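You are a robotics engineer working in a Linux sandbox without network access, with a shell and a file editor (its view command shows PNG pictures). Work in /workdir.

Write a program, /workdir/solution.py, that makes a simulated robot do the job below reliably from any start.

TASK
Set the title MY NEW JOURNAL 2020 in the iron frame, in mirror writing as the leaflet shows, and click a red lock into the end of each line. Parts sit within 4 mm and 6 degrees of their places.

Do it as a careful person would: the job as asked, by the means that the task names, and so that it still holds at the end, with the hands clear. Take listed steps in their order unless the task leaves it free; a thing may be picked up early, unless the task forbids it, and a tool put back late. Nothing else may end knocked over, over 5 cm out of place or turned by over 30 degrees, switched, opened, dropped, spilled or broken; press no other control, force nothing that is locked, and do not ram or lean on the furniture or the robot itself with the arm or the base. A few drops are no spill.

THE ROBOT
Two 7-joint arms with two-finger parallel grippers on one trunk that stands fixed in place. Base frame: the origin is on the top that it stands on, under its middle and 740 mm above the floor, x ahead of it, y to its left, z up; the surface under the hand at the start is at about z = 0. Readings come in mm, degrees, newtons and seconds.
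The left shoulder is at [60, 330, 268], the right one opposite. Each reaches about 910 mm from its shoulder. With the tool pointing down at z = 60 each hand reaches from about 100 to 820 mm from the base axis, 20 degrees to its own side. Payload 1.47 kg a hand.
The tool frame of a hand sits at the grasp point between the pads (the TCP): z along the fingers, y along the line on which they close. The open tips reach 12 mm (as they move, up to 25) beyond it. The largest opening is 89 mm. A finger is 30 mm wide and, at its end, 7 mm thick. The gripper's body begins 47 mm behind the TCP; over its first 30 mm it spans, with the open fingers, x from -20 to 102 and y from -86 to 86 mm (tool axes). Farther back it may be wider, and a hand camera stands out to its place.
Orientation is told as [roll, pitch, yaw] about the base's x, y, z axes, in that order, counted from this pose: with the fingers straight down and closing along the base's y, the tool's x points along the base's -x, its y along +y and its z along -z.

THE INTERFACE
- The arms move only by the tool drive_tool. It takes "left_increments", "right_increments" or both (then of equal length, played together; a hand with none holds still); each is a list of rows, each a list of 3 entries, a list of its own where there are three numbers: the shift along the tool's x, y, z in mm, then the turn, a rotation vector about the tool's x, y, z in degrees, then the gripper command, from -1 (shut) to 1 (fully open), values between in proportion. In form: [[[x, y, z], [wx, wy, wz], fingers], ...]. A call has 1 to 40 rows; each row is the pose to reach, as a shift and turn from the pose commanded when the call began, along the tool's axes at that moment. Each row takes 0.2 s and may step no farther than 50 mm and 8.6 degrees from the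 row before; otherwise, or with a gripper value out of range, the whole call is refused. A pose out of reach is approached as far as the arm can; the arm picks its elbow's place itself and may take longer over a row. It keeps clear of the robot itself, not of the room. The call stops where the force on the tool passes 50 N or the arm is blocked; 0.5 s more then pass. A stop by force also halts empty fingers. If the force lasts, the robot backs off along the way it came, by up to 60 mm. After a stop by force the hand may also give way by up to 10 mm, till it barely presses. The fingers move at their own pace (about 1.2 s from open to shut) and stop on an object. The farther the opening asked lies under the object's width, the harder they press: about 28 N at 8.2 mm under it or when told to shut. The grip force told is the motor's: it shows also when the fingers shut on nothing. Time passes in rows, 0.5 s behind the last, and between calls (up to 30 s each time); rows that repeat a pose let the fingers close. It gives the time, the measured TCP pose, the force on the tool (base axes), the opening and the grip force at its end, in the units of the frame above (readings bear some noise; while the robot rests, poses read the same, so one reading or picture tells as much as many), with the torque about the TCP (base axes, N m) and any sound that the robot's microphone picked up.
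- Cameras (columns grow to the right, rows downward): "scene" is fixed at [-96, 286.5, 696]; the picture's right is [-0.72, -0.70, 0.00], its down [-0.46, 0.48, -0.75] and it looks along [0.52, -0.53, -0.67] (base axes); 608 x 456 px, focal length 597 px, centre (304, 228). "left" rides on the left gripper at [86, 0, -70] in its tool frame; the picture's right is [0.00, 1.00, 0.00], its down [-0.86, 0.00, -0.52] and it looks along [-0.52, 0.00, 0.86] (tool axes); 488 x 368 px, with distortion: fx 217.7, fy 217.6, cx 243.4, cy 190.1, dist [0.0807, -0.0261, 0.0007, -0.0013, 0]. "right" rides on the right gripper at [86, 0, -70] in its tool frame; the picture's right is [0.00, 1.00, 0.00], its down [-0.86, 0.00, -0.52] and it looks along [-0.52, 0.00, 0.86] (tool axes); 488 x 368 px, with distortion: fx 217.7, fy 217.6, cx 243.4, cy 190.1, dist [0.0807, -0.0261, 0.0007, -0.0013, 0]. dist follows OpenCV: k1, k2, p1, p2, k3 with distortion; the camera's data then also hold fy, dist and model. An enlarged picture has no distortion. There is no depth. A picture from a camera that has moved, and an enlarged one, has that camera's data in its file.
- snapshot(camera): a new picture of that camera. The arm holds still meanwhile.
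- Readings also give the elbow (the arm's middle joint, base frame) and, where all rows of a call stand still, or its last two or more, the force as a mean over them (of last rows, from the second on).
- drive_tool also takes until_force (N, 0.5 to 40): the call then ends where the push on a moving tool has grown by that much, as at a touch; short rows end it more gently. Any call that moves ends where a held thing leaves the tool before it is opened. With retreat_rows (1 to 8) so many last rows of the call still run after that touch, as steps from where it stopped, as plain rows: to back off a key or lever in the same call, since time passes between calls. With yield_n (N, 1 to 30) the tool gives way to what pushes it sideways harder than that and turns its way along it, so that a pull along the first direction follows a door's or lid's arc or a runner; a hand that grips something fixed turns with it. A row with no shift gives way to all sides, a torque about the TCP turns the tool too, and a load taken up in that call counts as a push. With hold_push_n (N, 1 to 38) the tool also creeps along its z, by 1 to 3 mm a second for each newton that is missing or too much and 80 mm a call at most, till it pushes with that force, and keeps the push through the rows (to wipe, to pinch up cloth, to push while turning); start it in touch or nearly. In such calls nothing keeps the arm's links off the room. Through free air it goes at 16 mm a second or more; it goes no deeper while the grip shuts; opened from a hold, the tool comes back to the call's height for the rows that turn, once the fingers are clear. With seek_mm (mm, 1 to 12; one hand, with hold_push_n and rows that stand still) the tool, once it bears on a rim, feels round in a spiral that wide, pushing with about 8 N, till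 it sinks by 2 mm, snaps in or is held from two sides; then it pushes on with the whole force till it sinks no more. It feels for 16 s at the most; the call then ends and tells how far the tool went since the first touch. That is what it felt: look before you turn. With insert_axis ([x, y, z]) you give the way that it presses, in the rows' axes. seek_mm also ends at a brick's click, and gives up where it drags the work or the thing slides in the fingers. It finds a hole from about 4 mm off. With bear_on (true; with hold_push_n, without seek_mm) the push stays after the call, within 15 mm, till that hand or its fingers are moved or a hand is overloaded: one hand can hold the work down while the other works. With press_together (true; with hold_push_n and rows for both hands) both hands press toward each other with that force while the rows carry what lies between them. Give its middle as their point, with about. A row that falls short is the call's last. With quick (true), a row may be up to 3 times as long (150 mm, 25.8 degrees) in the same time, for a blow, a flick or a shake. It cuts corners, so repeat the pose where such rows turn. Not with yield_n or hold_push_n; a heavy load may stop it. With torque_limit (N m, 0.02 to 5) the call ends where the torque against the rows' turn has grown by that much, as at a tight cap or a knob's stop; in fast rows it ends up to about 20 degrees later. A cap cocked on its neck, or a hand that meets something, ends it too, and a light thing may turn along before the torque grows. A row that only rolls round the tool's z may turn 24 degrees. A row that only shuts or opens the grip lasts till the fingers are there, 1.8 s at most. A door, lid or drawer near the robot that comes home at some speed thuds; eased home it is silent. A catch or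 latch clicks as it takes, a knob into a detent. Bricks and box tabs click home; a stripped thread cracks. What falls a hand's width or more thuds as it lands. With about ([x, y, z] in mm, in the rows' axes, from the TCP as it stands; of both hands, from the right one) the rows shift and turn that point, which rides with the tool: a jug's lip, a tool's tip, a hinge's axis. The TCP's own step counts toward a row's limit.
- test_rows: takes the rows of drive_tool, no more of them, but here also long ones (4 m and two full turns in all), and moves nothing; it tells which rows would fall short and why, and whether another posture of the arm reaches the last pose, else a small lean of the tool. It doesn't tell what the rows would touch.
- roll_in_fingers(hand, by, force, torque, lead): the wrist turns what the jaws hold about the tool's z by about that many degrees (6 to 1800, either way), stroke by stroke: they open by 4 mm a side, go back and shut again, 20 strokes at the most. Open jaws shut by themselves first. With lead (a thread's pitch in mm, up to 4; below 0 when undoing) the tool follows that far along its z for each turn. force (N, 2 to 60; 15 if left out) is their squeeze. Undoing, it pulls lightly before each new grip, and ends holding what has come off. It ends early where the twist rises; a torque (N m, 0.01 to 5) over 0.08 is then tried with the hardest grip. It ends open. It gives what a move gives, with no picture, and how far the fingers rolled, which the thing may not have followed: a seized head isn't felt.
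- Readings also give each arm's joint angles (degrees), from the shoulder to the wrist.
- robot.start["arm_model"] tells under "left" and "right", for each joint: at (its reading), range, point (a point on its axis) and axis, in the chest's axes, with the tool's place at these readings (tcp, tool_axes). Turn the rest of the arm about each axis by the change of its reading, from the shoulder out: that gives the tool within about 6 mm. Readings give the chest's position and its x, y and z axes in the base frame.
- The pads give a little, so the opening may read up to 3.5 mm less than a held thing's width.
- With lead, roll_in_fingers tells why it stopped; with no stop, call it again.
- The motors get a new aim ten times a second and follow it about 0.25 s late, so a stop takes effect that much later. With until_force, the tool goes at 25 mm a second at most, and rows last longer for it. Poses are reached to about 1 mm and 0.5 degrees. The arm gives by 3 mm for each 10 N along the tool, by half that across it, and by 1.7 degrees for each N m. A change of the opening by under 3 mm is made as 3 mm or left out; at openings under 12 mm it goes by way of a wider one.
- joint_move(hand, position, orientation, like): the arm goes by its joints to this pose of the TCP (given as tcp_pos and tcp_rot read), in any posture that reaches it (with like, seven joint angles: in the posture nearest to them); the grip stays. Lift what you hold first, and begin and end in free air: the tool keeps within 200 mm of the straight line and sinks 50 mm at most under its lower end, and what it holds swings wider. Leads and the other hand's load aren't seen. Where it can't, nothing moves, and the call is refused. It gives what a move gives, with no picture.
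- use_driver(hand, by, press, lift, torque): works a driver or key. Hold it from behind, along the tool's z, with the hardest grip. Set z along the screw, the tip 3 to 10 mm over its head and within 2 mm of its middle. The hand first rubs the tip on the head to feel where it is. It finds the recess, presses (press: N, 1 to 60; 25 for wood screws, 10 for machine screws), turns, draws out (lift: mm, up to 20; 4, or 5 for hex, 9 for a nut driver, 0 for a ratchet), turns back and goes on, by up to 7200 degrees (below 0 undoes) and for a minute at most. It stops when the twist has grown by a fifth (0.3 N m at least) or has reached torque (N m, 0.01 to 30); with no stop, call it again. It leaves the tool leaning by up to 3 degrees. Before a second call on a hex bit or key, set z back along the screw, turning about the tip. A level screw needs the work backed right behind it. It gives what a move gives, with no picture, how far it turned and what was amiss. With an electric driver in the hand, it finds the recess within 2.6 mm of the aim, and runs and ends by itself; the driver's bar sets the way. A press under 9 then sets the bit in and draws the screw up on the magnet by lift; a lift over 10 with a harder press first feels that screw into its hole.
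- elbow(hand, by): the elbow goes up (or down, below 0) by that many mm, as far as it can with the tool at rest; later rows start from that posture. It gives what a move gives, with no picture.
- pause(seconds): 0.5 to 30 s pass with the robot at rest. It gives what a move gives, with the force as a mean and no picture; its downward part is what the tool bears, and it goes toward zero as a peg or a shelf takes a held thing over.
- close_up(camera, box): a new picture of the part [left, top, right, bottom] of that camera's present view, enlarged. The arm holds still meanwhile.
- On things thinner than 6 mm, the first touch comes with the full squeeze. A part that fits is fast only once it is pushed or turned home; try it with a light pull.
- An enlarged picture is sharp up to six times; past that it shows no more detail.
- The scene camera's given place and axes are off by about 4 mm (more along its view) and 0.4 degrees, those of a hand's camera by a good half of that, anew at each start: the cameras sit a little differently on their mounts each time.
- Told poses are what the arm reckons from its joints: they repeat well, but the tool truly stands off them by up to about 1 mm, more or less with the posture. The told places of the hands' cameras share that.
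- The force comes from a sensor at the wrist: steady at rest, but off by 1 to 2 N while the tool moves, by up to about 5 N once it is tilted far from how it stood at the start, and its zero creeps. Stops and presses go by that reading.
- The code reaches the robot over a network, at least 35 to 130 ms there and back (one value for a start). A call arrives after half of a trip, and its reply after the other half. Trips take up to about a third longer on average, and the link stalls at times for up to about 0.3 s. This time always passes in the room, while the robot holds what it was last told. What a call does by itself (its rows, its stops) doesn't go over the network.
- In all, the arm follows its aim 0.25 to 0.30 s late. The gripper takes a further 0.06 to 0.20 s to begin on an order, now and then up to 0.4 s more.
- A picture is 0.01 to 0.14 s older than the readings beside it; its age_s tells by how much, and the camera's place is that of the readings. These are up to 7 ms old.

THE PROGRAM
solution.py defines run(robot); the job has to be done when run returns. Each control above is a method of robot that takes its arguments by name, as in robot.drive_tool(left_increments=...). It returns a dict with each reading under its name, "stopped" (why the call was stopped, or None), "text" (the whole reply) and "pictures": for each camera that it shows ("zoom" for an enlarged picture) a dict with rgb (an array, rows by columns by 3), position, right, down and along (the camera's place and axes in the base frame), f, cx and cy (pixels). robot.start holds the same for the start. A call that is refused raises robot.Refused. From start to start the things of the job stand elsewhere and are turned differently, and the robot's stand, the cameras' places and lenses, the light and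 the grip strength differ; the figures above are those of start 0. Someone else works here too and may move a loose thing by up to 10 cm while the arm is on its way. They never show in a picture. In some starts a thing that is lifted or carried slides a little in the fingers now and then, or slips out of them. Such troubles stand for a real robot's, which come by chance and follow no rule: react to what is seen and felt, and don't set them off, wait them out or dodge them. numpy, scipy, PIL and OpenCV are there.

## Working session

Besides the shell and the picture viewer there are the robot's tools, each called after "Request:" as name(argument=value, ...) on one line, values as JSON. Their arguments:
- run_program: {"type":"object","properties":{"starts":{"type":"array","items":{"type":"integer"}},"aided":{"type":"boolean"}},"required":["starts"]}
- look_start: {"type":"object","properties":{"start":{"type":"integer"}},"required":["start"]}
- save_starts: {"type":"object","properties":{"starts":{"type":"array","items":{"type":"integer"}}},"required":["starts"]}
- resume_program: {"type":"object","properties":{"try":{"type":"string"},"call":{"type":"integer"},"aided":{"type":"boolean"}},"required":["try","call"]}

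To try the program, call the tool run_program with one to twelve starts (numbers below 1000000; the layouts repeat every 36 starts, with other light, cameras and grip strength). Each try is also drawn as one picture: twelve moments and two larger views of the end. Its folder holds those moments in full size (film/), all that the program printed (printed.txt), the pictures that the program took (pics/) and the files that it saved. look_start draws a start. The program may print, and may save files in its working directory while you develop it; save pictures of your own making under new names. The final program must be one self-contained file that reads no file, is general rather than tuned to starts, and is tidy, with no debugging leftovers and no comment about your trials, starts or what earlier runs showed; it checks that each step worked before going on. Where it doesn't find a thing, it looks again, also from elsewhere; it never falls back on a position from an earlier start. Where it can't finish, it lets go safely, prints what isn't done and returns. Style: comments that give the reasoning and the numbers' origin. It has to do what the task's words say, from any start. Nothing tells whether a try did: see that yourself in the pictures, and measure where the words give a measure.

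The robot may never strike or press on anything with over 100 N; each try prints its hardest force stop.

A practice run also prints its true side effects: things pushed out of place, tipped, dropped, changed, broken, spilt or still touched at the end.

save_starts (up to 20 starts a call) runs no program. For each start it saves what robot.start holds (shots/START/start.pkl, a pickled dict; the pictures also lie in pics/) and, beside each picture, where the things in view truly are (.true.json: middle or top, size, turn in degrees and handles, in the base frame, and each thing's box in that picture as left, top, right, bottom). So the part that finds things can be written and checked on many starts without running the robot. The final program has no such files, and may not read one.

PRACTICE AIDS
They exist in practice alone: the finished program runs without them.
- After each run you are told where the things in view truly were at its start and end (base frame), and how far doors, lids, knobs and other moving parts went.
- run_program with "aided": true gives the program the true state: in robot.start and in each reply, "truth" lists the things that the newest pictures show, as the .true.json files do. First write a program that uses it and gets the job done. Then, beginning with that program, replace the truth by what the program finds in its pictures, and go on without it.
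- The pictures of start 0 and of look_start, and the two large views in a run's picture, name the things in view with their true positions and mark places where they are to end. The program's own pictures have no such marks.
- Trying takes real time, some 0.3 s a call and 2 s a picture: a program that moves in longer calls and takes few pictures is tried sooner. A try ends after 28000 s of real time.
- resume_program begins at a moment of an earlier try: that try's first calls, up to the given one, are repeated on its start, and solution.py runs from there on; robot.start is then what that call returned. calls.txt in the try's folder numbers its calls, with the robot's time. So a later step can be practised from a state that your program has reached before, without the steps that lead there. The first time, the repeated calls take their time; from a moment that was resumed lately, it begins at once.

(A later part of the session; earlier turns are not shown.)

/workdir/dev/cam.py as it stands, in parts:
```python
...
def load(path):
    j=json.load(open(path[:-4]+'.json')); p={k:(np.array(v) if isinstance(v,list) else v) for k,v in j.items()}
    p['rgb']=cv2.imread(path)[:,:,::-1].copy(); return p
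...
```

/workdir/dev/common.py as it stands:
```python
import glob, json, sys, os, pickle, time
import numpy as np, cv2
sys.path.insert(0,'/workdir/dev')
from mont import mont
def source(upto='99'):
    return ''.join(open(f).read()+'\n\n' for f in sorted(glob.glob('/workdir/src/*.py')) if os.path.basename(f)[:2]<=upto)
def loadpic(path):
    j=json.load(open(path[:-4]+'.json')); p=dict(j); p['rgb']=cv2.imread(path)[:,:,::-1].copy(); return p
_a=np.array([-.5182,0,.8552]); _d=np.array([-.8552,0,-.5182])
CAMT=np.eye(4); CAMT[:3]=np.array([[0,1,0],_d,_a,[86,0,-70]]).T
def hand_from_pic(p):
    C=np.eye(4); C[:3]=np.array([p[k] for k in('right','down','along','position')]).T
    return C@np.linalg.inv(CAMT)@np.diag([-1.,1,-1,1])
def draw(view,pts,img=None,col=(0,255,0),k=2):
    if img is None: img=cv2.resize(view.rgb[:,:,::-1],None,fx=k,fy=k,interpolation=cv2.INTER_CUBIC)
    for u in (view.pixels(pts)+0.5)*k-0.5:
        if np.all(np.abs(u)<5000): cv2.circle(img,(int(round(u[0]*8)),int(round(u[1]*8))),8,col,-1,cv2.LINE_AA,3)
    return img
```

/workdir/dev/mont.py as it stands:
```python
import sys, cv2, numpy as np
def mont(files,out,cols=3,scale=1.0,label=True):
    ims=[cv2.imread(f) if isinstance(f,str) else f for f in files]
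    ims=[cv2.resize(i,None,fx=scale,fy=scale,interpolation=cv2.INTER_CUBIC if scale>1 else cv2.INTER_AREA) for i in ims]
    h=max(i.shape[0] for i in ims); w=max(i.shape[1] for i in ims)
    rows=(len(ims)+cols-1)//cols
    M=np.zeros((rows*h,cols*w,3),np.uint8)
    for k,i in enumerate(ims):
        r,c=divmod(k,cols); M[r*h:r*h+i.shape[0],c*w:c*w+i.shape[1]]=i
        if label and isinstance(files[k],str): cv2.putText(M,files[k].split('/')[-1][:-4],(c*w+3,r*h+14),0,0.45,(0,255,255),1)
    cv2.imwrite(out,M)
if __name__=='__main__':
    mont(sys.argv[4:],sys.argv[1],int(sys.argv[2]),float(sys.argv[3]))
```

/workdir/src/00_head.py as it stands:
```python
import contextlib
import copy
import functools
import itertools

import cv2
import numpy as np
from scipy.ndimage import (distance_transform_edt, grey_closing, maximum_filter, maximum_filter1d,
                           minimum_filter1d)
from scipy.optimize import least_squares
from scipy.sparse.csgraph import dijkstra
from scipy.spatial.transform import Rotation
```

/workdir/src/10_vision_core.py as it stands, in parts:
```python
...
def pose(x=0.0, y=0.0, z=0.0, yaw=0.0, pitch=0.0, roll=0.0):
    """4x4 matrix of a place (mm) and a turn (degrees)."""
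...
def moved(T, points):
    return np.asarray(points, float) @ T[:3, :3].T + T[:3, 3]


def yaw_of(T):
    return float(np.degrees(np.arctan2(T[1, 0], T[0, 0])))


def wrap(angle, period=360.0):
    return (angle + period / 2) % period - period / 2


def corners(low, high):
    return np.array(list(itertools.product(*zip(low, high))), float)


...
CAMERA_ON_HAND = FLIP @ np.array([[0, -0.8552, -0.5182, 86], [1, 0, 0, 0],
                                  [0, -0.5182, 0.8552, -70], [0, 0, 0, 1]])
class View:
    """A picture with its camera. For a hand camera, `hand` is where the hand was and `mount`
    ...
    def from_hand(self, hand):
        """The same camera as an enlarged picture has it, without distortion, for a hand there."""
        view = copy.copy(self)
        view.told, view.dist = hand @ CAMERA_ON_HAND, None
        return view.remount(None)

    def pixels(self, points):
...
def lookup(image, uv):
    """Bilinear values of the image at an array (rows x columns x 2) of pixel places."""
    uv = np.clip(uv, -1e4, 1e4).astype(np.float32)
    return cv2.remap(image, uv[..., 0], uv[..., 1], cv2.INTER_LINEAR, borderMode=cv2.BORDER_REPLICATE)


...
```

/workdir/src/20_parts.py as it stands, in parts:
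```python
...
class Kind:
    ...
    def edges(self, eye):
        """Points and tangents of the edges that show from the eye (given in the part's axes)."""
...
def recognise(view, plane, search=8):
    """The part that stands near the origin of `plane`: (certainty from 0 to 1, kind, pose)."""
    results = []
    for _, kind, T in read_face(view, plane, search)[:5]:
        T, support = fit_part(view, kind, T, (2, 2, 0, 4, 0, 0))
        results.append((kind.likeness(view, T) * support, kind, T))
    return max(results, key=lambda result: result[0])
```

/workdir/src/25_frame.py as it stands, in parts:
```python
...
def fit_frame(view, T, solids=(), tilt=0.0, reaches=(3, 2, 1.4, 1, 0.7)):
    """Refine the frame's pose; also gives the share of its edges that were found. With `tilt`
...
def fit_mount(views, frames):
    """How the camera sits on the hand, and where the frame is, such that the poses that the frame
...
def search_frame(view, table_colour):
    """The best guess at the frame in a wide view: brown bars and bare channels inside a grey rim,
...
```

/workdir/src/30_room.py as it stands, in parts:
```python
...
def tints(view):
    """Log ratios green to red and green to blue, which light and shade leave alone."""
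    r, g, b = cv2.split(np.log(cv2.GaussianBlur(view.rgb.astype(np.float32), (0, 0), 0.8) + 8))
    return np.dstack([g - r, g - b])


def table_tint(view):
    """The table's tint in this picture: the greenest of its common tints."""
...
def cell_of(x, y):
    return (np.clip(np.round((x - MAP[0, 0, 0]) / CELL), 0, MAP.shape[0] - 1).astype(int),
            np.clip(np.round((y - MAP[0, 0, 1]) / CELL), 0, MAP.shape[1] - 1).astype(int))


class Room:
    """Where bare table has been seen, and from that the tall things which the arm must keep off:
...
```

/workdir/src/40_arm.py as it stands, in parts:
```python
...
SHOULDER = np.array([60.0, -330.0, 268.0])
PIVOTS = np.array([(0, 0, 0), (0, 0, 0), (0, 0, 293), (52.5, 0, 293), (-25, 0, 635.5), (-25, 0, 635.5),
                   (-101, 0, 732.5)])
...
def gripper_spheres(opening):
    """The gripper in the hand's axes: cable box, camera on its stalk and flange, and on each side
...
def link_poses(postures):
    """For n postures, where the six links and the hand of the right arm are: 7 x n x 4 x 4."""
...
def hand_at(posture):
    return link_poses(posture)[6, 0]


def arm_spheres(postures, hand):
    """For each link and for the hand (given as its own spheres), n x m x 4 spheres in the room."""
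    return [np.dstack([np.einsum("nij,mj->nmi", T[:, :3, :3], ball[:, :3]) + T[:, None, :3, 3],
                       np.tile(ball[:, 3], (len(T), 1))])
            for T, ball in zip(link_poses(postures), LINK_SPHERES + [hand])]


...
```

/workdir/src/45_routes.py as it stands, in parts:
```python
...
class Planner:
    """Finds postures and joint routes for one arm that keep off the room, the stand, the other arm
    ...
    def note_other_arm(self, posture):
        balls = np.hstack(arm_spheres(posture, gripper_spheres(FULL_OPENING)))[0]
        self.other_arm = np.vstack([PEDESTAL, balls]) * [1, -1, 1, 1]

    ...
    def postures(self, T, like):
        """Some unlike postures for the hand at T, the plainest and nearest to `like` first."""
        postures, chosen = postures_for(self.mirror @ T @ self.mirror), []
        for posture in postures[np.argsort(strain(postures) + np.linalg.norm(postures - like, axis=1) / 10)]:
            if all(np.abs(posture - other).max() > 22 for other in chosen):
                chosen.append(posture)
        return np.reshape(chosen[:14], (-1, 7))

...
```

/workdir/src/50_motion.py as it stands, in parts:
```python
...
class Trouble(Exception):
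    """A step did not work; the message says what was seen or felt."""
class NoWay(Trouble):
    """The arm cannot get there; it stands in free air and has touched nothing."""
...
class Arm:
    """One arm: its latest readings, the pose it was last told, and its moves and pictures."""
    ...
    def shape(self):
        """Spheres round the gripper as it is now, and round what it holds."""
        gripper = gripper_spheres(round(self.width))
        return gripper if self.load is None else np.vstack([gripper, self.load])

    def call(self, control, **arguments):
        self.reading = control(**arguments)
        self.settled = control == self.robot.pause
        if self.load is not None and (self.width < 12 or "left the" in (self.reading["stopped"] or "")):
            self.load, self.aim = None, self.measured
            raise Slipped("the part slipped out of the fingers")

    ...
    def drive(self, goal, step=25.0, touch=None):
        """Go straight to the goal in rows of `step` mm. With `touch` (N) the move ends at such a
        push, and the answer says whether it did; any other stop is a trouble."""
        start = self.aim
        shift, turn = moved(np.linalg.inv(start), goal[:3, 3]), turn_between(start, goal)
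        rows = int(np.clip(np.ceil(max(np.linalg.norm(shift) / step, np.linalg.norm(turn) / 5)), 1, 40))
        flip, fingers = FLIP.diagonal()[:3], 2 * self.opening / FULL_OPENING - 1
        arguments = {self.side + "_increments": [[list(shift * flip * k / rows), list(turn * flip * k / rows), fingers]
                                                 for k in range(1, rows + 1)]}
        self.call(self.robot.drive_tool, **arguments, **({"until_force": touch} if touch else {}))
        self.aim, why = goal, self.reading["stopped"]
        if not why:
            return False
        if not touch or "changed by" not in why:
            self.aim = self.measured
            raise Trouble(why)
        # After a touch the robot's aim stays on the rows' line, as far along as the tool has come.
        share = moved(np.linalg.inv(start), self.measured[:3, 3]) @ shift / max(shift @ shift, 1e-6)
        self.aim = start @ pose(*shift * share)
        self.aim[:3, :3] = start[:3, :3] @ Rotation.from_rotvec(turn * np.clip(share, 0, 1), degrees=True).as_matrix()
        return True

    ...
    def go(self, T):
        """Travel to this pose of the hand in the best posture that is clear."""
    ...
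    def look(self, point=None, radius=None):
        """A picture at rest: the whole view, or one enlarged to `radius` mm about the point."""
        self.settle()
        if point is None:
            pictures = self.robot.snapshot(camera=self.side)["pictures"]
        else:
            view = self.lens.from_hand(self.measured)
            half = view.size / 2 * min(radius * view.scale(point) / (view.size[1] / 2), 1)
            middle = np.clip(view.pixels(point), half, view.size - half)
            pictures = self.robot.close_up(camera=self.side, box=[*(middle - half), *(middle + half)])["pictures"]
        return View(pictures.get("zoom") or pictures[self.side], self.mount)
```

```bash
cd /workdir; ls -la src; wc -l src/*; cat src/50_motion.py | sed -n 78,125p; cat runs/011_start4/pics/006_zoom.json; echo; ls runs/011_start4/pics
```

```text
total 72
drwxr-xr-x 2 agent agent  4096 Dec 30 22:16 .
drwxr-xr-x 9 agent agent  4096 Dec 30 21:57 ..
-rw-r--r-- 1 agent agent   368 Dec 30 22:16 00_head.py
-rw-r--r-- 1 agent agent  8229 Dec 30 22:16 10_vision_core.py
-rw-r--r-- 1 agent agent 11250 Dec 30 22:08 20_parts.py
-rw-r--r-- 1 agent agent  4947 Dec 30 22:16 25_frame.py
-rw-r--r-- 1 agent agent  3751 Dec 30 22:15 30_room.py
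-rw-r--r-- 1 agent agent  6792 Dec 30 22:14 40_arm.py
-rw-r--r-- 1 agent agent  7222 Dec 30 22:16 45_routes.py
-rw-r--r-- 1 agent agent  6268 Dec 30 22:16 50_motion.py
   13 src/00_head.py
  170 src/10_vision_core.py
  190 src/20_parts.py
   84 src/25_frame.py
   68 src/30_room.py
  122 src/40_arm.py
  121 src/45_routes.py
  128 src/50_motion.py
  896 total
    def fingers(self, opening):
        if opening != self.opening:
            self.opening = opening
            self.drive(self.aim)

    def travel(self, goal):
        """Go to this posture by a route that the planner has checked, leg by leg."""
        barred, mirror = [], self.planner.mirror
        for _ in range(6):
            for posture in self.planner.route(self.joints, goal, self.shape(), self.load is not None, barred) or ():
                leg, T = (self.joints, posture), mirror @ hand_at(posture) @ mirror
                try:
                    self.call(self.robot.joint_move, hand=self.side, position=list(T[:3, 3]), like=list(posture),
                              orientation=list(Rotation.from_matrix(T[:3, :3]).as_euler("xyz", degrees=True)))
                except self.robot.Refused:
                    barred.append(leg)
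                    break
                self.aim = self.measured
                if self.reading["stopped"]:
                    raise Trouble(self.reading["stopped"])
                if np.abs(link_poses([self.joints, posture]) @ [*PIVOTS[3], 1] @ np.eye(4)[:, :3]
                          - link_poses(posture) @ [*PIVOTS[3], 1] @ np.eye(4)[:, :3])[2].max() > 25:
                    barred.append(leg)      # the elbow is not where the plan had it
                    break
                self.aim = T
            else:
                if np.abs(self.aim - mirror @ hand_at(goal) @ mirror).max() < 0.01:
                    return
                break
        raise NoWay("no clear route")

    def go(self, T):
        """Travel to this pose of the hand in the best posture that is clear."""
        postures = self.planner.postures(T, self.joints)
        if len(postures):
            for posture in postures[self.planner.gap(postures, self.shape(), TRAVEL_FLOOR) > 4][:3]:
                with contextlib.suppress(NoWay):
                    return self.travel(posture)
        raise NoWay("no clear posture")

    def look(self, point=None, radius=None):
        """A picture at rest: the whole view, or one enlarged to `radius` mm about the point."""
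        self.settle()
        if point is None:
            pictures = self.robot.snapshot(camera=self.side)["pictures"]
        else:
            view = self.lens.from_hand(self.measured)
            half = view.size / 2 * min(radius * view.scale(point) / (view.size[1] / 2), 1)

000_left.json
000_left.png
000_right.json
000_right.png
000_scene.json
000_scene.png
006_right.json
006_right.png
007_zoom.json
007_zoom.png
011_zoom.json
011_zoom.png
014_zoom.json
014_zoom.png
018_right.json
018_right.png
019_zoom.json
019_zoom.png
023_right.json
023_right.png
024_zoom.json
024_zoom.png
028_zoom.json
028_zoom.pngcat: runs/011_start4/pics/006_zoom.json: No such file or directory
```

```bash
cd /workdir; python3 - <<'E'
s=open('src/50_motion.py').read()
i=s.index('    def travel(self, goal):'); j=s.index('    def go(self, T):')
s=s[:i]+'''    def joint_move(self, posture):
        """One straight move of the joints; the answer says whether the arm took that posture."""
        T = self.planner.mirror @ hand_at(posture) @ self.planner.mirror
        try:
            self.call(self.robot.joint_move, hand=self.side, position=T[:3, 3].tolist(), like=posture.tolist(),
                      orientation=Rotation.from_matrix(T[:3, :3]).as_euler("xyz", degrees=True).tolist())
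        except self.robot.Refused:
            return False
        self.aim = T
        if self.reading["stopped"]:
            self.aim = self.measured
            raise Trouble(self.reading["stopped"])
        return np.linalg.norm(elbow_at(self.joints) - elbow_at(posture)) < 25

    def travel(self, goal):
        """Go to this posture by a route that the planner has checked, leg by leg."""
        barred = []
        for _ in range(5):
            route = self.planner.route(self.joints, goal, self.shape(), self.load is not None, barred)
            if route is None:
                break
            for posture in route:
                leg = (self.joints, posture)
                if not self.joint_move(posture):
                    barred.append(leg)
                    break
            else:
                return
        raise NoWay("no clear route")

'''+s[j:]
s=s.replace('''[[list(shift * flip * k / rows), list(turn * flip * k / rows), fingers]
                                                 for k in range(1, rows + 1)]}''','''[
            [(shift * flip * k / rows).tolist(), (turn * flip * k / rows).tolist(), fingers] for k in range(1, rows + 1)]}''')
s=s.replace("box=[*(middle - half), *(middle + half)])","box=np.r_[middle - half, middle + half].tolist())")
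open('src/50_motion.py','w').write(s)
s=open('src/40_arm.py').read()
s=s.replace('''def arm_spheres(''','''def elbow_at(posture):
    return moved(link_poses(posture)[2, 0], PIVOTS[3])


def arm_spheres(''')
open('src/40_arm.py','w').write(s)
E
cat > src/60_survey.py <<'E'
# ---------------------------------------------------------------- finding things

ALL_PARTS = "".join(letters + LOCK for letters, _, _ in LINES) + "19"      # with the two spare figures
SURE = 0.45             # wrong readings of a face stay under 0.4
SEARCH_GRID = MAP[::6, ::6].reshape(-1, 3)


class Part:
    """A loose thing on the table: the likeliest kind, its pose, and how sure that reading is."""

    def __init__(self, certainty, kind, T):
        self.certainty, self.kind, self.T = certainty, kind, T
        self.looks = 1

    place = property(lambda self: self.T[:2, 3])
    sure = property(lambda self: self.certainty > SURE)

    def box(self):
        half = (self.kind.width / 2, DEPTH / 2, self.kind.height / 2) if self.sure else (16, 16, 14)
        return self.T @ pose(z=half[2]), half


def lumps(view, table_colour):
    """Middles of the lumps of a block's size that are much warmer in colour than the table."""
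    offset, uv = tints(view) - table_colour, view.pixels(MAP + [0, 0, 12])
    warm = lookup(np.float32(offset[..., 1] - offset[..., 0] > 0.4), uv) * view.inside(uv)
    warm = cv2.morphologyEx(np.float32(warm), cv2.MORPH_CLOSE, np.ones((5, 5)))       # over a black letter
    score = cv2.GaussianBlur(warm, (0, 0), 3) - cv2.GaussianBlur(warm, (0, 0), 9)
    return MAP[(score == maximum_filter(score, 13)) & (score > 0.2)][:, :2]


def plain_sight(view, points):
    """Whether a hand camera shows these points steeply enough to read a face, above its fingers
    (which begin at row 225) and far enough in for an enlarged picture."""
    uv, ray = view.from_hand(view.hand).pixels(points), view.eye - points
    return view.inside(uv, 22) & (uv[..., 1] < 215) & (np.hypot(ray[..., 0], ray[..., 1]) < 1.25 * ray[..., 2])


class Survey:
    """What the right hand's camera has found: the frame and the loose parts."""

    def __init__(self, arm, room):
        self.arm, self.room = arm, room
        self.frame, self.parts, self.placed = None, [], []      # placed: (kind, pose in the frame)
        self.table_colour = table_tint(arm.lens)

    # -- the frame

    def solids(self):
        """Corners of everything that may hide the frame's edges."""
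        return ([moved(part.T, part.kind.corners) for part in self.parts]
                + [moved(self.frame @ T, kind.corners) for kind, T in self.placed])

    def frame_in(self, view):
        """The frame's pose as this view has it, or None."""
        score, T = search_frame(view, self.table_colour)
        if score > 0.45:
            T, support = fit_frame(view, fit_frame(view, T, reaches=(5, 4, 3))[0], tilt=0.5)
            if support > 0.5:
                return T
        return None

    def calibrate(self):
        """Look at the frame from all sides, near and far; that shows how the camera is mounted."""
        views, frames = [], []
        for turn, height in ((0, 230), (90, 110), (180, 230), (-90, 110), (0, 120), (180, 120), (45, 180)):
            T = self.frame @ pose(yaw=turn) @ pose(86 - 0.36 * (height + 70), 0, height)    # 20 degrees off plumb
            with contextlib.suppress(NoWay):
                self.arm.go(T)
                view = self.arm.look()
                self.room.add(view, 2)
                self.table_colour = table_tint(view)
                frame = self.frame_in(view)
                if frame is not None:
                    views.append(view)
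                    frames.append(frame)
                    self.frame = pose(*frame[:2, 3], 0, yaw_of(frame))
            if len(views) == 4:
                break
        if len(views) < 2:
            raise Trouble("the frame does not show where it was expected")
        self.arm.mount, self.frame = fit_mount(views, frames)

    # -- the parts

    def forget_missing(self, view):
        """Drop the parts in whose place this view shows bare table."""
        bare = np.float32(np.linalg.norm(tints(view) - self.table_colour, axis=2) < TABLE_TOLERANCE)
        for part in list(self.parts):
            uv = view.pixels(moved(part.T, corners((-3, -3, 8), (3, 3, 14))))
            if view.inside(uv).all() and lookup(bare, uv[None]).mean() > 0.7:
                self.parts.remove(part)

    def near(self, place, within=17):
        return next((part for part in self.parts if np.linalg.norm(part.place - place) < within), None)

    def on_table(self, place):
        """Whether this place is on the open table: not in the frame, on a leaflet or on a wall."""
        inside = np.abs(moved(np.linalg.inv(self.frame), [*place, 0])[:2]) < np.add(FRAME_OUTER, 4)
        return not inside.all() and self.room.gap(np.array([*(place - [12, -12]), 0])) > 0

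    def read(self, view, place):
        """Read the part at this place in a close view; keep the surer of the old and new readings."""
        new = Part(*recognise(view, pose(*place)))
        if not new.sure:
            new.T = pose(*place, 0, yaw_of(new.T))
        old = self.near(new.place)
        if old is None:
            self.parts.append(new)
            return new
        old.looks += 1
        if new.certainty > old.certainty:
            old.certainty, old.kind, old.T = new.certainty, new.kind, new.T
        return old

    def take_stock(self):
        """Take a whole picture from here and a close one of each lump in it that is not yet read."""
        view = self.arm.look()
        self.room.add(view, 1)
        self.table_colour = table_tint(view)
        self.forget_missing(view)

        def unread(place):
            part = self.near(place)
            return self.on_table(place) and (part is None or not part.sure and part.looks < 3)

        todo = sorted((place for place in lumps(view, self.table_colour)
                       if unread(place) and plain_sight(view, np.array([*place, 12]))),
                      key=lambda place: np.linalg.norm(place - self.frame[:2, 3]))
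        while todo and self.lacking(ALL_PARTS):
            group = [place for place in todo if np.linalg.norm(place - todo[0]) < 75]
            middle = (np.min(group, axis=0) + np.max(group, axis=0)) / 2
            close = self.arm.look([*middle, 12], 62)
            shown = [place for place in lumps(close, self.table_colour)
                     if close.inside(close.pixels(corners((*(place - 20), 0), (*(place + 20), 23)))).mean() > 0.7]
            for place in filter(unread, shown):
                self.read(close, place)
            rest = [place for place in todo if not any(np.linalg.norm(place - other) < 15 for other in shown)]
            todo = rest if len(rest) < len(todo) else rest[1:]
        return view

    def lacking(self, names):
        """Those of the names that no part found or set accounts for."""
        known = [part.kind.name for part in self.parts if part.sure] + [kind.name for kind, _ in self.placed]
        return list((collections.Counter(names) - collections.Counter(known)).elements())

    def search(self, middle, spread, found, tries):
        """Look from one place after another, each showing the most of what is still unseen within
        about `spread` mm of `middle`, until found() holds."""
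        x, y, _ = SEARCH_GRID.T
        worth = 1 / (1 + (np.hypot(x - middle[0], y - middle[1]) / spread) ** 6) * (x > 40)
        stations = [pose(*SHOULDER[:2], 0, bearing) @ pose(reach, 0, height, yaw)
                    for bearing in range(-60, 61, 20) for reach in (240, 340, 440, 540)
                    for height in (200, 310) for yaw in (45, 90, 135, 180, 225, 270, 315)]
        sights = np.array([plain_sight(self.arm.lens.from_hand(T), SEARCH_GRID) for T in stations])
        while tries and sights.any() and not found():
            # The table may reach a little farther than it has been seen to.
            worth *= ((y > self.room.wall - 40) & (x < self.room.back + 40)
                      & (x < self.room.foot[cell_of(x, y)[1]] + 60)) * 0.9 + 0.1
            best = np.argmax(sights @ worth)
            sight, sights[best] = sights[best].copy(), False
            with contextlib.suppress(NoWay):
                self.arm.go(stations[best])
                view = self.take_stock()
                bare = np.linalg.norm(tints(view) - self.table_colour, axis=2) < TABLE_TOLERANCE
                worth[sight] *= np.where(lookup(np.uint8(bare), view.pixels(SEARCH_GRID[sight])[None])[0], 0.02, 0.4)
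                tries -= 1
        return found()
E
python3 - <<'E'
s=open('/workdir/src/10_vision_core.py').read()
s=s.replace("view.told, view.dist = hand @ CAMERA_ON_HAND, None","view.hand, view.told, view.dist = hand, hand @ CAMERA_ON_HAND, None")
open('/workdir/src/10_vision_core.py','w').write(s)
E
sed -i 's/^import contextlib/import collections\nimport contextlib/' src/00_head.py
cat > dev/log_tail.py <<'E'

# ---- development only: log every call, keep the state
import pickle, time, traceback
class Logged:
    def __init__(s, r):
        s._r=r; s.start=r.start; s.Refused=r.Refused; s.n=0; s.log=open('log.txt','w'); s.fn={}; s.t0=time.time()
    def note(s,*a): print('   #',*a,file=s.log,flush=True)
    def __getattr__(s,name):
        if name not in s.fn:
            def f(**kw):
                s.n+=1
                try: r=getattr(s._r,name)(**kw)
                except s.Refused as e:
                    print(s.n,name,'REFUSED',e,{k:np.round(v,1).tolist() for k,v in kw.items() if k in('position','orientation','like','box')},file=s.log,flush=True); raise
                h=kw.get('hand') or ('left' if 'left_increments' in kw else 'right'); t='%d %s'%(s.n,name[:5])
                if h+'_tcp_pos' in r:
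                    t+=' t%.0f %s %s F%s w%s'%(r['time_s'],r[h+'_tcp_pos'],r[h+'_tcp_rot'],r[h+'_force'],r[h+'_gripper_width'])
                    if name=='joint_move': t+=' q%s dq%s'%(np.round(kw['like']).astype(int).tolist(),np.round(np.subtract(r[h+'_joint angles'],kw['like'])).astype(int).tolist())
                    if name=='drive_tool': t+=' by%s q%s'%(np.round(kw[h+'_increments'][-1][0],1).tolist(),np.round(r[h+'_joint angles']).astype(int).tolist())
                if r.get('stopped'): t+=' STOP '+('touch' if 'changed by' in r['stopped'] else r['stopped'])
                if r.get('heard'): t+=' HEARD '+str(r['heard'])
                print(t.replace(', ',','),file=s.log,flush=True); return r
            s.fn[name]=f
        return s.fn[name]
_run=run
def run(robot):
    global LOG
    LOG=Logged(robot)
    try: _run(LOG)
    except Exception: traceback.print_exc(); print(traceback.format_exc()[-900:])
    print('calls',LOG.n,'real %.0f s'%(time.time()-LOG.t0),'cpu %.0f'%time.process_time())
E
cat > dev/survey_main.py <<'E'
def run(robot):
    room=Room()
    for name,doubt in (("scene",6),("left",2),("right",2)): room.add(View(robot.start["pictures"][name]),doubt)
    left,right=Arm(robot,"left",room),Arm(robot,"right",room)
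    left.planner.note_other_arm(right.joints)
    left.go(pose(340,330,400,180))
    right.reading=left.reading; right.planner.note_other_arm(left.joints)
    S=Survey(right,room)
    views=[View(p) for p in robot.start["pictures"].values()]
    S.frame=max((search_frame(v,table_tint(v)) for v in views),key=lambda r:r[0])[1]
    S.calibrate(); print('mount',np.round(right.mount,2),'frame',S.frame[:2,3].round(1),round(yaw_of(S.frame),2),'n',LOG.n)
    S.search(S.frame[:2,3],420,lambda:not S.lacking(ALL_PARTS),8)
    print('lacking',S.lacking(ALL_PARTS),' '.join('%s%.2f'%(p.kind.name,p.certainty) for p in S.parts))
    pickle.dump(dict(room=room.__dict__,frame=S.frame,mount=right.mount,left=left.joints,parts=[(p.certainty,p.kind.name,p.T) for p in S.parts]),open('state.pkl','wb'))
E
cat > dev/build.py <<'E'
import sys; sys.path.insert(0,'/workdir/dev')
from common import source
# build.py            -> the plain program;  build.py a.py b.py -> with these development tails
src=source().rstrip()+'\n'
import re
src=re.sub(r'\n{4,}','\n\n\n',src)
for f in sys.argv[1:]: src+='\n\n'+open('/workdir/dev/'+f).read()
compile(src,'solution.py','exec'); open('/workdir/solution.py','w').write(src); print(src.count('\n'),'lines')
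E
python3 dev/build.py survey_main.py log_tail.py
cat > dev/t_park.py <<'E'
import sys; sys.path.insert(0,'/workdir/dev')
from common import *
exec(source('60'))
np.set_printoptions(suppress=True,precision=0,linewidth=170)
for s in range(18):
    d=pickle.load(open(f'/workdir/shots/{s}/start.pkl','rb')); room=Room()
    for name,doubt in (("scene",6),("left",2),("right",2)): room.add(View(d["pictures"][name]),doubt)
    views=[View(p) for p in d["pictures"].values()]; F=max((search_frame(v,table_tint(v)) for v in views),key=lambda r:r[0])[1]
    L=Planner(room,'left'); R=Planner(room,'right'); ql=np.array(d['left_joint angles']); qr=np.array(d['right_joint angles']); L.note_other_arm(qr); H=gripper_spheres(89)
    t=time.time(); g=L.postures(pose(340,330,400,180),ql)[0]; r=L.route(ql,g,H); R.note_other_arm(g); out=[]; q=qr
    for turn,height in ((0, 230), (90, 110), (180, 230), (-90, 110)):
        P=R.postures(F@pose(yaw=turn)@pose(86-0.36*(height+70),0,height),q); gp=R.gap(P,H,TRAVEL_FLOOR); ok=np.flatnonzero(gp>4)
        if len(ok): rr=R.route(q,P[ok[0]],H); out.append((int(ok[0]),int(gp[ok[0]]),rr and len(rr))); q=P[ok[0]]
        else: out.append(None)
    print(s,'wall',room.wall,'back',room.back,'foot',room.foot[cell_of(0,F[1,3])[1]],F[:2,3],'gaps',L.gap(ql,H,36),R.gap(qr,H,36),L.gap(g,H,36),r and len(r),out,'%.1fs'%(time.time()-t))
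E
python3 dev/t_park.py
```

```text
1137 lines
0 wall -525.0 back 722.5 foot 530.0 [ 378. -141.] gaps [156.] [72.] [173.] 1 [(0, 56, 1), (0, 87, 1), (0, 45, 1), (0, 71, 1)] 0.2s
1 wall -525.0 back 725.0 foot 525.0 [ 363. -225.] gaps [177.] [-17.] [173.] 1 [(0, 32, 1), (0, 20, 1), (0, 39, 1), (0, 46, 1)] 0.3s
2 wall -475.0 back 672.5 foot 475.0 [ 315. -120.] gaps [97.] [78.] [173.] 1 [(1, 24, 1), (0, 21, 1), (1, 22, 1), (1, 35, 1)] 0.2s
3 wall -532.5 back 727.5 foot 530.0 [ 375. -174.] gaps [182.] [-16.] [173.] 1 [(0, 53, 1), (0, 83, 1), (0, 47, 1), (0, 67, 1)] 0.3s
4 wall -725.0 back 720.0 foot 522.5 [ 366. -378.] gaps [166.] [21.] [173.] 1 [(0, 137, 1), (0, 79, 1), (0, 140, 1), (0, 91, 1)] 0.2s
5 wall -820.0 back 720.0 foot 520.0 [ 381. -474.] gaps [175.] [-6.] [173.] 1 [(0, 152, 1), (0, 130, 1), (0, 160, 1), (0, 114, 1)] 0.2s
6 wall -525.0 back 725.0 foot 530.0 [ 354. -150.] gaps [177.] [52.] [173.] 1 [(0, 38, 1), (0, 61, 1), (0, 35, 1), (0, 56, 1)] 0.2s
7 wall -525.0 back 722.5 foot 527.5 [ 345. -126.] gaps [188.] [40.] [173.] 1 [(0, 46, 1), (0, 81, 1), (0, 31, 1), (0, 63, 1)] 0.3s
8 wall -525.0 back 725.0 foot 522.5 [ 351. -144.] gaps [193.] [-20.] [173.] 1 [(0, 43, 1), (0, 76, 1), (0, 30, 1), (0, 58, 1)] 0.2s
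9 wall -477.5 back 670.0 foot 475.0 [ 342. -120.] gaps [107.] [-15.] [173.] 1 [(1, 33, 1), (0, 35, 1), (1, 31, 1), (0, 17, 1)] 0.3s
10 wall -625.0 back 725.0 foot 532.5 [ 375. -261.] gaps [143.] [35.] [173.] 1 [(0, 141, 1), (0, 120, 1), (0, 142, 1), (0, 98, 1)] 0.2s
11 wall -527.5 back 725.0 foot 530.0 [ 375. -168.] gaps [159.] [37.] [173.] 1 [(0, 49, 1), (0, 79, 1), (0, 42, 1), (0, 64, 1)] 0.3s
12 wall -727.5 back 732.5 foot 527.5 [ 411. -351.] gaps [173.] [9.] [173.] 1 [(0, 153, 2), (0, 73, 1), (0, 153, 1), (0, 113, 1)] 0.3s
13 wall -477.5 back 670.0 foot 485.0 [ 342. -108.] gaps [193.] [19.] [173.] 1 [(0, 6, 1), (0, 39, 1), (1, 32, 1), (0, 24, 1)] 0.2s
14 wall -477.5 back 672.5 foot 475.0 [ 324. -129.] gaps [65.] [21.] [173.] 1 [(1, 29, 1), (0, 23, 1), (1, 19, 1), (1, 39, 1)] 0.2s
15 wall -680.0 back 675.0 foot 477.5 [ 318. -321.] gaps [135.] [122.] [173.] 1 [(0, 112, 1), (0, 88, 1), (0, 110, 1), (0, 63, 1)] 0.2s
16 wall -622.5 back 727.5 foot 530.0 [ 384. -261.] gaps [184.] [-6.] [173.] 1 [(0, 142, 1), (0, 125, 1), (0, 145, 1), (0, 102, 1)] 0.2s
17 wall -722.5 back 725.0 foot 532.5 [ 369. -408.] gaps [174.] [4.] [173.] 1 [(0, 140, 2), (0, 102, 1), (0, 144, 1), (0, 96, 1)] 0.3s
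```

Request:
run_program(starts=[0,4,9,13])

```text
start 0: the program ran to its end; ended at 45 s after 40 calls; force stops 0; side effects: none; picture: runs/014_start0/film.png
truly, at the start (base frame, mm): iron type frame middle [370.0, -136.0, 9.0], turned -89.0 degrees; letter m block middle [233.0, -123.0, 12.0], turned 155.0 degrees; letter y block middle [454.0, -335.0, 12.0], turned -43.0 degrees; star block middle [252.0, -187.0, 12.0], turned 63.0 degrees; letter n block middle [432.0, -10.0, 12.0], turned 82.0 degrees; letter e block middle [487.0, -113.0, 12.0], turned -172.0 degrees; letter w block middle [233.0, -454.0, 12.0], turned -172.0 degrees; letter j block middle [310.0, -323.0, 12.0], turned -62.0 degrees; letter o block middle [284.0, -371.0, 12.0], turned -17.0 degrees; letter u block middle [194.0, -202.0, 12.0], turned 126.0 degrees; letter r block middle [402.0, -286.0, 12.0], turned -151.0 degrees; letter n block middle [193.0, -278.0, 12.0], turned 79.0 degrees; letter a block middle [379.0, -386.0, 12.0], turned -43.0 degrees; letter l block middle [418.0, -438.0, 12.0], turned 129.0 degrees; figure two block middle [156.0, -434.0, 12.0], turned 95.0 degrees; figure nought block middle [312.0, -422.0, 12.0], turned -72.0 degrees
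truly, at the end (base frame, mm): iron type frame middle [370.0, -136.0, 9.0], turned -89.0 degrees; letter m block middle [233.0, -123.0, 12.0], turned 155.0 degrees; letter y block middle [454.0, -335.0, 12.0], turned -43.0 degrees; star block middle [252.0, -187.0, 12.0], turned 63.0 degrees; letter n block middle [432.0, -10.0, 12.0], turned 82.0 degrees; letter e block middle [487.0, -113.0, 12.0], turned -172.0 degrees; letter w block middle [233.0, -454.0, 12.0], turned -172.0 degrees; letter j block middle [310.0, -323.0, 12.0], turned -62.0 degrees; letter o block middle [284.0, -371.0, 12.0], turned -17.0 degrees; letter u block middle [194.0, -202.0, 12.0], turned 126.0 degrees; letter r block middle [402.0, -286.0, 12.0], turned -151.0 degrees; letter n block middle [193.0, -278.0, 12.0], turned 79.0 degrees; letter a block middle [379.0, -386.0, 12.0], turned -43.0 degrees; letter l block middle [418.0, -438.0, 12.0], turned 129.0 degrees; figure two block middle [156.0, -434.0, 12.0], turned 95.0 degrees; figure nought block middle [312.0, -422.0, 12.0], turned -72.0 degrees
mount [ 0.41  0.92  0.65 -0.01 -0.17  0.03] frame [ 369.9 -136.3] -89.11 n 13
lacking [] E0.74 M0.64 *0.66 N0.73 10.68 R0.73 Y0.82 00.74 N0.80 U0.76 O0.73 J0.79 20.60 #0.78 A0.79 L0.77 90.59 00.72 L0.07 L0.08 L0.18 L0.10 L0.15 #0.73 #0.69 W0.71 20.61
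calls 40 real 45 s cpu 11

start 4: the program ran to its end; ended at 66 s after 53 calls; force stops 0; side effects: none; picture: runs/014_start4/film.png
truly, at the start (base frame, mm): iron type frame middle [375.0, -370.0, 9.0], turned -90.0 degrees; letter m block middle [250.0, -290.0, 12.0], turned 2.0 degrees; letter y block middle [541.0, -693.0, 12.0], turned 106.0 degrees; star block middle [146.0, -470.0, 12.0], turned -14.0 degrees; letter n block middle [318.0, -131.0, 12.0], turned -150.0 degrees; letter e block middle [424.0, -85.0, 12.0], turned -45.0 degrees; letter w block middle [403.0, -587.0, 12.0], turned 116.0 degrees; letter j block middle [418.0, -524.0, 12.0], turned -99.0 degrees; letter o block middle [104.0, -208.0, 12.0], turned 153.0 degrees; letter u block middle [473.0, -607.0, 12.0], turned -31.0 degrees; letter r block middle [439.0, -143.0, 12.0], turned -74.0 degrees; letter n block middle [260.0, -134.0, 12.0], turned 145.0 degrees; letter a block middle [493.0, -515.0, 12.0], turned -176.0 degrees; letter l block middle [284.0, -603.0, 12.0], turned -77.0 degrees; figure two block middle [494.0, -345.0, 12.0], turned 56.0 degrees; figure nought block middle [199.0, -438.0, 12.0], turned -53.0 degrees
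truly, at the end (base frame, mm): iron type frame middle [375.0, -370.0, 9.0], turned -90.0 degrees; letter m block middle [250.0, -290.0, 12.0], turned 2.0 degrees; letter y block middle [541.0, -693.0, 12.0], turned 106.0 degrees; star block middle [146.0, -470.0, 12.0], turned -14.0 degrees; letter n block middle [318.0, -131.0, 12.0], turned -150.0 degrees; letter e block middle [424.0, -85.0, 12.0], turned -45.0 degrees; letter w block middle [403.0, -587.0, 12.0], turned 116.0 degrees; letter j block middle [418.0, -524.0, 12.0], turned -99.0 degrees; letter o block middle [104.0, -208.0, 12.0], turned 153.0 degrees; letter u block middle [473.0, -607.0, 12.0], turned -31.0 degrees; letter r block middle [439.0, -143.0, 12.0], turned -74.0 degrees; letter n block middle [260.0, -134.0, 12.0], turned 145.0 degrees; letter a block middle [493.0, -515.0, 12.0], turned -176.0 degrees; letter l block middle [284.0, -603.0, 12.0], turned -77.0 degrees; figure two block middle [494.0, -345.0, 12.0], turned 56.0 degrees; figure nought block middle [199.0, -438.0, 12.0], turned -53.0 degrees
mount [ 0.06  0.12 -0.77 -0.03 -0.09  0.23] frame [ 373.8 -369.1] -89.51 n 13
lacking [] M0.65 20.69 #0.74 W0.72 J0.71 #0.76 A0.84 00.71 N0.56 N0.66 O0.62 #0.70 L0.78 00.70 U0.70 90.55 10.08 Y0.76 20.58 10.56 R0.60 *0.65 E0.64 10.08 L0.08 A0.05 Y0.11 J0.14 10.16 L0.00 L0.17
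calls 53 real 58 s cpu 13

start 9: the program ran to its end; ended at 65 s after 55 calls; force stops 0; side effects: none; picture: runs/014_start9/film.png
truly, at the start (base frame, mm): iron type frame middle [341.0, -129.0, 9.0], turned -90.0 degrees; letter m block middle [398.0, 183.0, 12.0], turned -11.0 degrees; letter y block middle [216.0, 29.0, 12.0], turned -112.0 degrees; star block middle [263.0, -402.0, 12.0], turned -160.0 degrees; letter n block middle [311.0, 56.0, 12.0], turned -143.0 degrees; letter e block middle [183.0, -69.0, 12.0], turned -170.0 degrees; letter j block middle [183.0, -263.0, 12.0], turned -1.0 degrees; letter o block middle [116.0, -61.0, 12.0], turned -175.0 degrees; letter u block middle [443.0, -309.0, 12.0], turned 72.0 degrees; letter r block middle [235.0, 136.0, 12.0], turned 105.0 degrees; letter n block middle [392.0, 124.0, 12.0], turned 99.0 degrees; letter a block middle [513.0, -363.0, 12.0], turned 0.0 degrees; letter l block middle [334.0, -388.0, 12.0], turned 0.0 degrees; figure two block middle [455.0, -427.0, 12.0], turned -96.0 degrees; figure nought block middle [343.0, -305.0, 12.0], turned 136.0 degrees; figure two block middle [134.0, 186.0, 12.0], turned -151.0 degrees
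truly, at the end (base frame, mm): iron type frame middle [341.0, -129.0, 9.0], turned -90.0 degrees; letter m block middle [398.0, 183.0, 12.0], turned -11.0 degrees; letter y block middle [216.0, 29.0, 12.0], turned -112.0 degrees; star block middle [263.0, -402.0, 12.0], turned -160.0 degrees; letter n block middle [311.0, 56.0, 12.0], turned -143.0 degrees; letter e block middle [183.0, -69.0, 12.0], turned -170.0 degrees; letter w block middle [193.0, -409.0, 12.0], turned -139.0 degrees; letter j block middle [183.0, -263.0, 12.0], turned -1.0 degrees; letter o block middle [116.0, -61.0, 12.0], turned -175.0 degrees; letter u block middle [443.0, -309.0, 12.0], turned 72.0 degrees; letter r block middle [235.0, 136.0, 12.0], turned 105.0 degrees; letter n block middle [392.0, 124.0, 12.0], turned 99.0 degrees; letter a block middle [513.0, -363.0, 12.0], turned 0.0 degrees; letter l block middle [334.0, -388.0, 12.0], turned 0.0 degrees; figure two block middle [455.0, -427.0, 12.0], turned -96.0 degrees; figure nought block middle [343.0, -305.0, 12.0], turned 136.0 degrees
mount [ 1.46  0.31 -2.09  0.02  0.02 -0.05] frame [ 342.2 -129.6] -90.07 n 13
lacking [] #0.65 N0.66 #0.74 00.73 10.67 J0.74 U0.68 N0.58 M0.62 L0.76 90.57 W0.73 R0.50 *0.70 20.50 10.13 L0.13 O0.72 E0.64 #0.74 Y0.61 00.66 L0.08 20.61 J0.11 A0.75
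calls 55 real 58 s cpu 12

start 13: the program ran to its end; ended at 59 s after 46 calls; force stops 0; side effects: none; picture: runs/014_start13/film.png
truly, at the start (base frame, mm): iron type frame middle [347.0, -108.0, 9.0], turned -97.0 degrees; letter m block middle [409.0, 91.0, 12.0], turned 123.0 degrees; letter y block middle [364.0, -427.0, 12.0], turned -99.0 degrees; star block middle [64.0, -174.0, 12.0], turned -175.0 degrees; letter n block middle [198.0, 18.0, 12.0], turned 14.0 degrees; letter e block middle [319.0, 103.0, 12.0], turned 105.0 degrees; letter w block middle [326.0, -269.0, 12.0], turned -46.0 degrees; letter j block middle [150.0, -210.0, 12.0], turned 75.0 degrees; letter o block middle [235.0, 165.0, 12.0], turned 116.0 degrees; letter u block middle [206.0, -224.0, 12.0], turned -171.0 degrees; letter r block middle [124.0, -34.0, 12.0], turned 7.0 degrees; letter n block middle [290.0, 59.0, 12.0], turned 75.0 degrees; letter a block middle [196.0, -288.0, 12.0], turned 2.0 degrees; letter l block middle [390.0, -271.0, 12.0], turned -36.0 degrees; figure two block middle [278.0, -380.0, 12.0], turned -48.0 degrees; figure nought block middle [289.0, -322.0, 12.0], turned -142.0 degrees
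truly, at the end (base frame, mm): iron type frame middle [347.0, -108.0, 9.0], turned -97.0 degrees; letter m block middle [409.0, 91.0, 12.0], turned 123.0 degrees; star block middle [64.0, -174.0, 12.0], turned -175.0 degrees; letter n block middle [198.0, 18.0, 12.0], turned 14.0 degrees; letter e block middle [319.0, 103.0, 12.0], turned 105.0 degrees; letter w block middle [326.0, -269.0, 12.0], turned -46.0 degrees; letter j block middle [150.0, -210.0, 12.0], turned 75.0 degrees; letter o block middle [235.0, 165.0, 12.0], turned 116.0 degrees; letter u block middle [206.0, -224.0, 12.0], turned -171.0 degrees; letter r block middle [124.0, -34.0, 12.0], turned 7.0 degrees; letter n block middle [290.0, 59.0, 12.0], turned 75.0 degrees; letter a block middle [196.0, -288.0, 12.0], turned 2.0 degrees; letter l block middle [390.0, -271.0, 12.0], turned -36.0 degrees; figure two block middle [278.0, -380.0, 12.0], turned -48.0 degrees; figure nought block middle [289.0, -322.0, 12.0], turned -142.0 degrees; figure two block middle [201.0, -79.0, 12.0], turned 6.0 degrees
mount [-0.13 -2.22 -3.31 -0.01 -0.03 -0.  ] frame [ 348.2 -109.6] -97.75 n 13
lacking [] 20.61 W0.77 L0.73 M0.46 10.67 A0.73 U0.80 N0.62 E0.74 O0.51 #0.71 20.64 00.72 #0.74 90.56 Y0.70 00.57 10.14 #0.73 N0.72 J0.73 R0.59 L0.08 *0.60
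calls 46 real 52 s cpu 11
```

```bash
cd /workdir; ls runs/014_start13; cat > dev/t_state.py <<'E'
import sys; sys.path.insert(0,'/workdir/dev')
from common import *
exec(source('60'))
np.set_printoptions(suppress=True,precision=1,linewidth=170)
for run in sys.argv[1:]:
    s=int(run.split('start')[1].strip('/')); st=pickle.load(open(run+'/state.pkl','rb')); tr={}
    for f in glob.glob(f'/workdir/shots/{s%36}/pics/*.true.json'):
        for o in json.load(open(f))['things']: tr[tuple(o['centre'])]=o
    out=[]
    for c,n,T in st['parts']:
        m=[o for o in tr.values() if np.linalg.norm(np.subtract(o['centre'][:2],T[:2,3]))<12]
        if m: o=m[0]; out.append('%s:%s %s %.0f'%(n,o['name'].split()[-2],T[:2,3]-o['centre'][:2],wrap(yaw_of(T)-o['yaw'],KINDS[n].period)))
        else: out.append('%s? %.2f %s'%(n,c,T[:2,3].round()))
    print(run,'wall',st['room']['wall'],st['room']['back'],' | '.join(out))
E
python3 dev/t_state.py runs/014_start{0,4,9,13}; cat runs/014_start9/log.txt | cut -c1-190 | grep -v "close\|pause\|snaps"
```

```text
calls.txt
film
film.png
log.txt
pics
printed.txt
solution.py
state.pkl
runs/014_start0 wall -527.5 722.5 E:e [0.1 0. ] 0 | M:m [-0.5 -0.5] 0 | *:star [-0.1 -0.2] -0 | N:n [0.2 0.5] -0 | 1? 0.68 [479. -15.] | R:r [ 0.2 -0.4] 0 | Y:y [ 0.8 -0.2] -0 | 0? 0.74 [ 460. -277.] | N:n [-0.3 -0.9] 0 | U:u [0.4 0. ] -0 | O:o [ 0.2 -0.8] 0 | J:j [ 0.2 -0.4] 0 | 2? 0.60 [317.  66.] | #? 0.78 [478.  50.] | A:a [ 0.3 -0.5] -0 | L:l [ 0.6 -0.6] 0 | 9? 0.59 [ 231. -389.] | 0:nought [-0.4 -0.9] -0 | L? 0.07 [338. 170.] | L? 0.08 [392. 170.] | L? 0.18 [445. 170.] | L? 0.10 [265. 165.] | L? 0.15 [442. 250.] | #? 0.73 [179. -46.] | #? 0.69 [91. 49.] | W:w [-0.3 -0.5] -0 | 2:two [-0.5 -0.3] -0
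runs/014_start4 wall -727.5 727.5 M:m [-1.8 -0.6] 1 | 2? 0.69 [ 322. -205.] | #? 0.74 [ 390. -216.] | W:w [0.2 0.6] 0 | J:j [-0.1  0.6] 1 | #? 0.76 [ 308. -520.] | A:a [0.1 0.9] 1 | 0:nought [-0.9 -0.5] 0 | N:n [-3.3 -0.6] 0 | N:n [-3.4 -0.4] 1 | O:o [-3.9  0.6] 0 | #? 0.70 [ 160. -251.] | L:l [ 0.1 -0.3] 1 | 0? 0.70 [ 350. -613.] | U:u [1. 1.] 1 | 9? 0.55 [ 231. -589.] | 1? 0.08 [260. -35.] | Y:y [2.2 0.5] 1 | 2:two [-0.8  1.5] 0 | 1? 0.56 [ 477. -214.] | R:r [-2.4  0.4] 1 | *:star [-0.5 -2.2] 0 | E:e [-3.2  1. ] 1 | 1? 0.08 [372. -25.] | L? 0.08 [445. -25.] | A? 0.05 [238. 115.] | Y? 0.11 [250.  62.] | J? 0.14 [278.  62.] | 1? 0.16 [280. 130.] | L? 0.00 [420. 188.] | L? 0.17 [438. 120.]
runs/014_start9 wall -480.0 677.5 #? 0.65 [307. 119.] | N:n [ 1.5 -1.6] 0 | #? 0.74 [365.  56.] | 0:nought [ 1.6 -2.4] -0 | 1? 0.67 [430.  33.] | J:j [ 1.2 -2.2] 0 | U:u [ 1.7 -2.1] 0 | N:n [ 1.2 -2.4] 1 | M:m [ 0.8 -1.9] 1 | L:l [ 1.4 -2.6] 0 | 9? 0.57 [ 182. -340.] | W? 0.73 [ 194. -410.] | R:r [ 1.1 -2.2] 0 | *:star [ 1.3 -2.9] 0 | 2:two [ 1.7 -2.8] 0 | 1? 0.13 [295. 218.] | L? 0.13 [398. 215.] | O:o [ 0.9 -0.9] 0 | E:e [ 1.  -1.6] -0 | #? 0.74 [ 173. -157.] | Y:y [ 1.4 -1.8] -1 | 0? 0.66 [  69. -179.] | L? 0.08 [218. 210.] | 2:two [ 1.4 -1.9] 0 | J? 0.11 [222. 312.] | A:a [-0.1 -2.1] -0
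runs/014_start13 wall -480.0 677.5 2? 0.61 [203. -81.] | W:w [ 1.3 -1.9] -1 | L:l [ 1.  -2.5] -0 | M:m [ 1.9 -1.9] -1 | 1? 0.67 [431.  33.] | A:a [ 0.1 -2. ] -0 | U:u [ 1.1 -1.7] -1 | N:n [ 2.1 -1.7] -0 | E:e [ 1.9 -1.8] -0 | O:o [ 3.4 -0.7] -1 | #? 0.71 [260.  95.] | 2:two [ 0.5 -2.4] -1 | 0:nought [ 0.5 -2.7] -0 | #? 0.74 [357. 147.] | 9? 0.56 [ 181. -340.] | Y:y [-0.2 -2.5] -0 | 0? 0.57 [ 421. -397.] | 1? 0.14 [398. 218.] | #? 0.73 [ 173. -135.] | N:n [ 1.8 -1.2] -1 | J:j [ 0.5 -1.1] -1 | R:r [ 2.1 -1.2] -1 | L? 0.08 [218. 212.] | *:star [ 1.1 -0.7] -1
1 joint t4 [340.1,330.5,400.4] [-0.1,0.1,-179.8] F[0.0,-0.1,-0.1] w88.7 q[0,-36,0,120,0,96,0] dq[0,0,0,0,0,0,0]
2 joint t10 [341.8,-98.4,229.8] [0.2,0.0,-90.2] F[-0.3,0.0,-0.4] w88.7 q[14,-22,23,137,9,64,-59] dq[-2,0,2,0,1,0,0]
5 joint t15 [361.8,-129.9,110.0] [0.2,0.1,0.1] F[0.3,0.7,-0.1] w88.7 q[33,-9,0,149,0,41,-146] dq[0,0,0,0,0,0,0]
8 joint t22 [342.7,-152.9,229.7] [0.1,0.0,90.0] F[0.0,0.1,-0.2] w88.7 q[8,-29,21,142,11,66,112] dq[-2,0,1,0,1,0,-1]
11 joint t26 [322.6,-129.2,109.4] [0.1,-0.1,179.9] F[-0.2,0.4,0.3] w88.7 q[37,-16,0,155,0,41,38] dq[-2,0,2,0,1,0,-1]
14 joint t31 [341.0,-117.2,213.4] [0.1,0.6,-93.6] F[-0.2,0.1,0.2] w88.7 q[27,-23,9,141,5,61,-53] dq[0,0,0,0,0,0,0]
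15 joint t34 [320.5,-111.7,310.0] [0.1,-0.2,-5.1] F[-0.2,0.3,-0.2] w88.7 q[14,-29,20,129,10,79,-145] dq[-1,0,1,0,0,0,0]
32 joint t44 [243.6,-176.1,310.1] [-0.2,0.1,175.0] F[0.0,0.2,-0.3] w88.7 q[-7,-58,28,140,23,94,15] dq[0,0,0,0,0,0,0]
42 joint t50 [473.5,-179.8,310.0] [0.0,0.0,-159.9] F[-0.7,0.2,-0.2] w88.7 q[20,-8,0,112,0,76,0] dq[-2,0,2,0,0,0,0]
46 joint t55 [329.8,138.0,310.3] [0.0,0.1,104.8] F[0.0,0.6,-0.1] w88.7 q[60,12,0,88,0,79,135] dq[1,0,-1,0,0,0,0]
51 joint t61 [436.5,-228.6,313.1] [0.0,-0.2,-131.2] F[-0.1,0.3,-0.3] w88.7 q[15,-17,0,121,0,77,-34] dq[2,0,-1,0,-1,0,1]
52 joint t63 [399.3,-330.9,310.3] [0.0,0.2,-90.2] F[0.0,0.8,0.0] w88.7 q[0,-27,0,129,0,78,-90] dq[1,0,-1,0,0,0,0]
```

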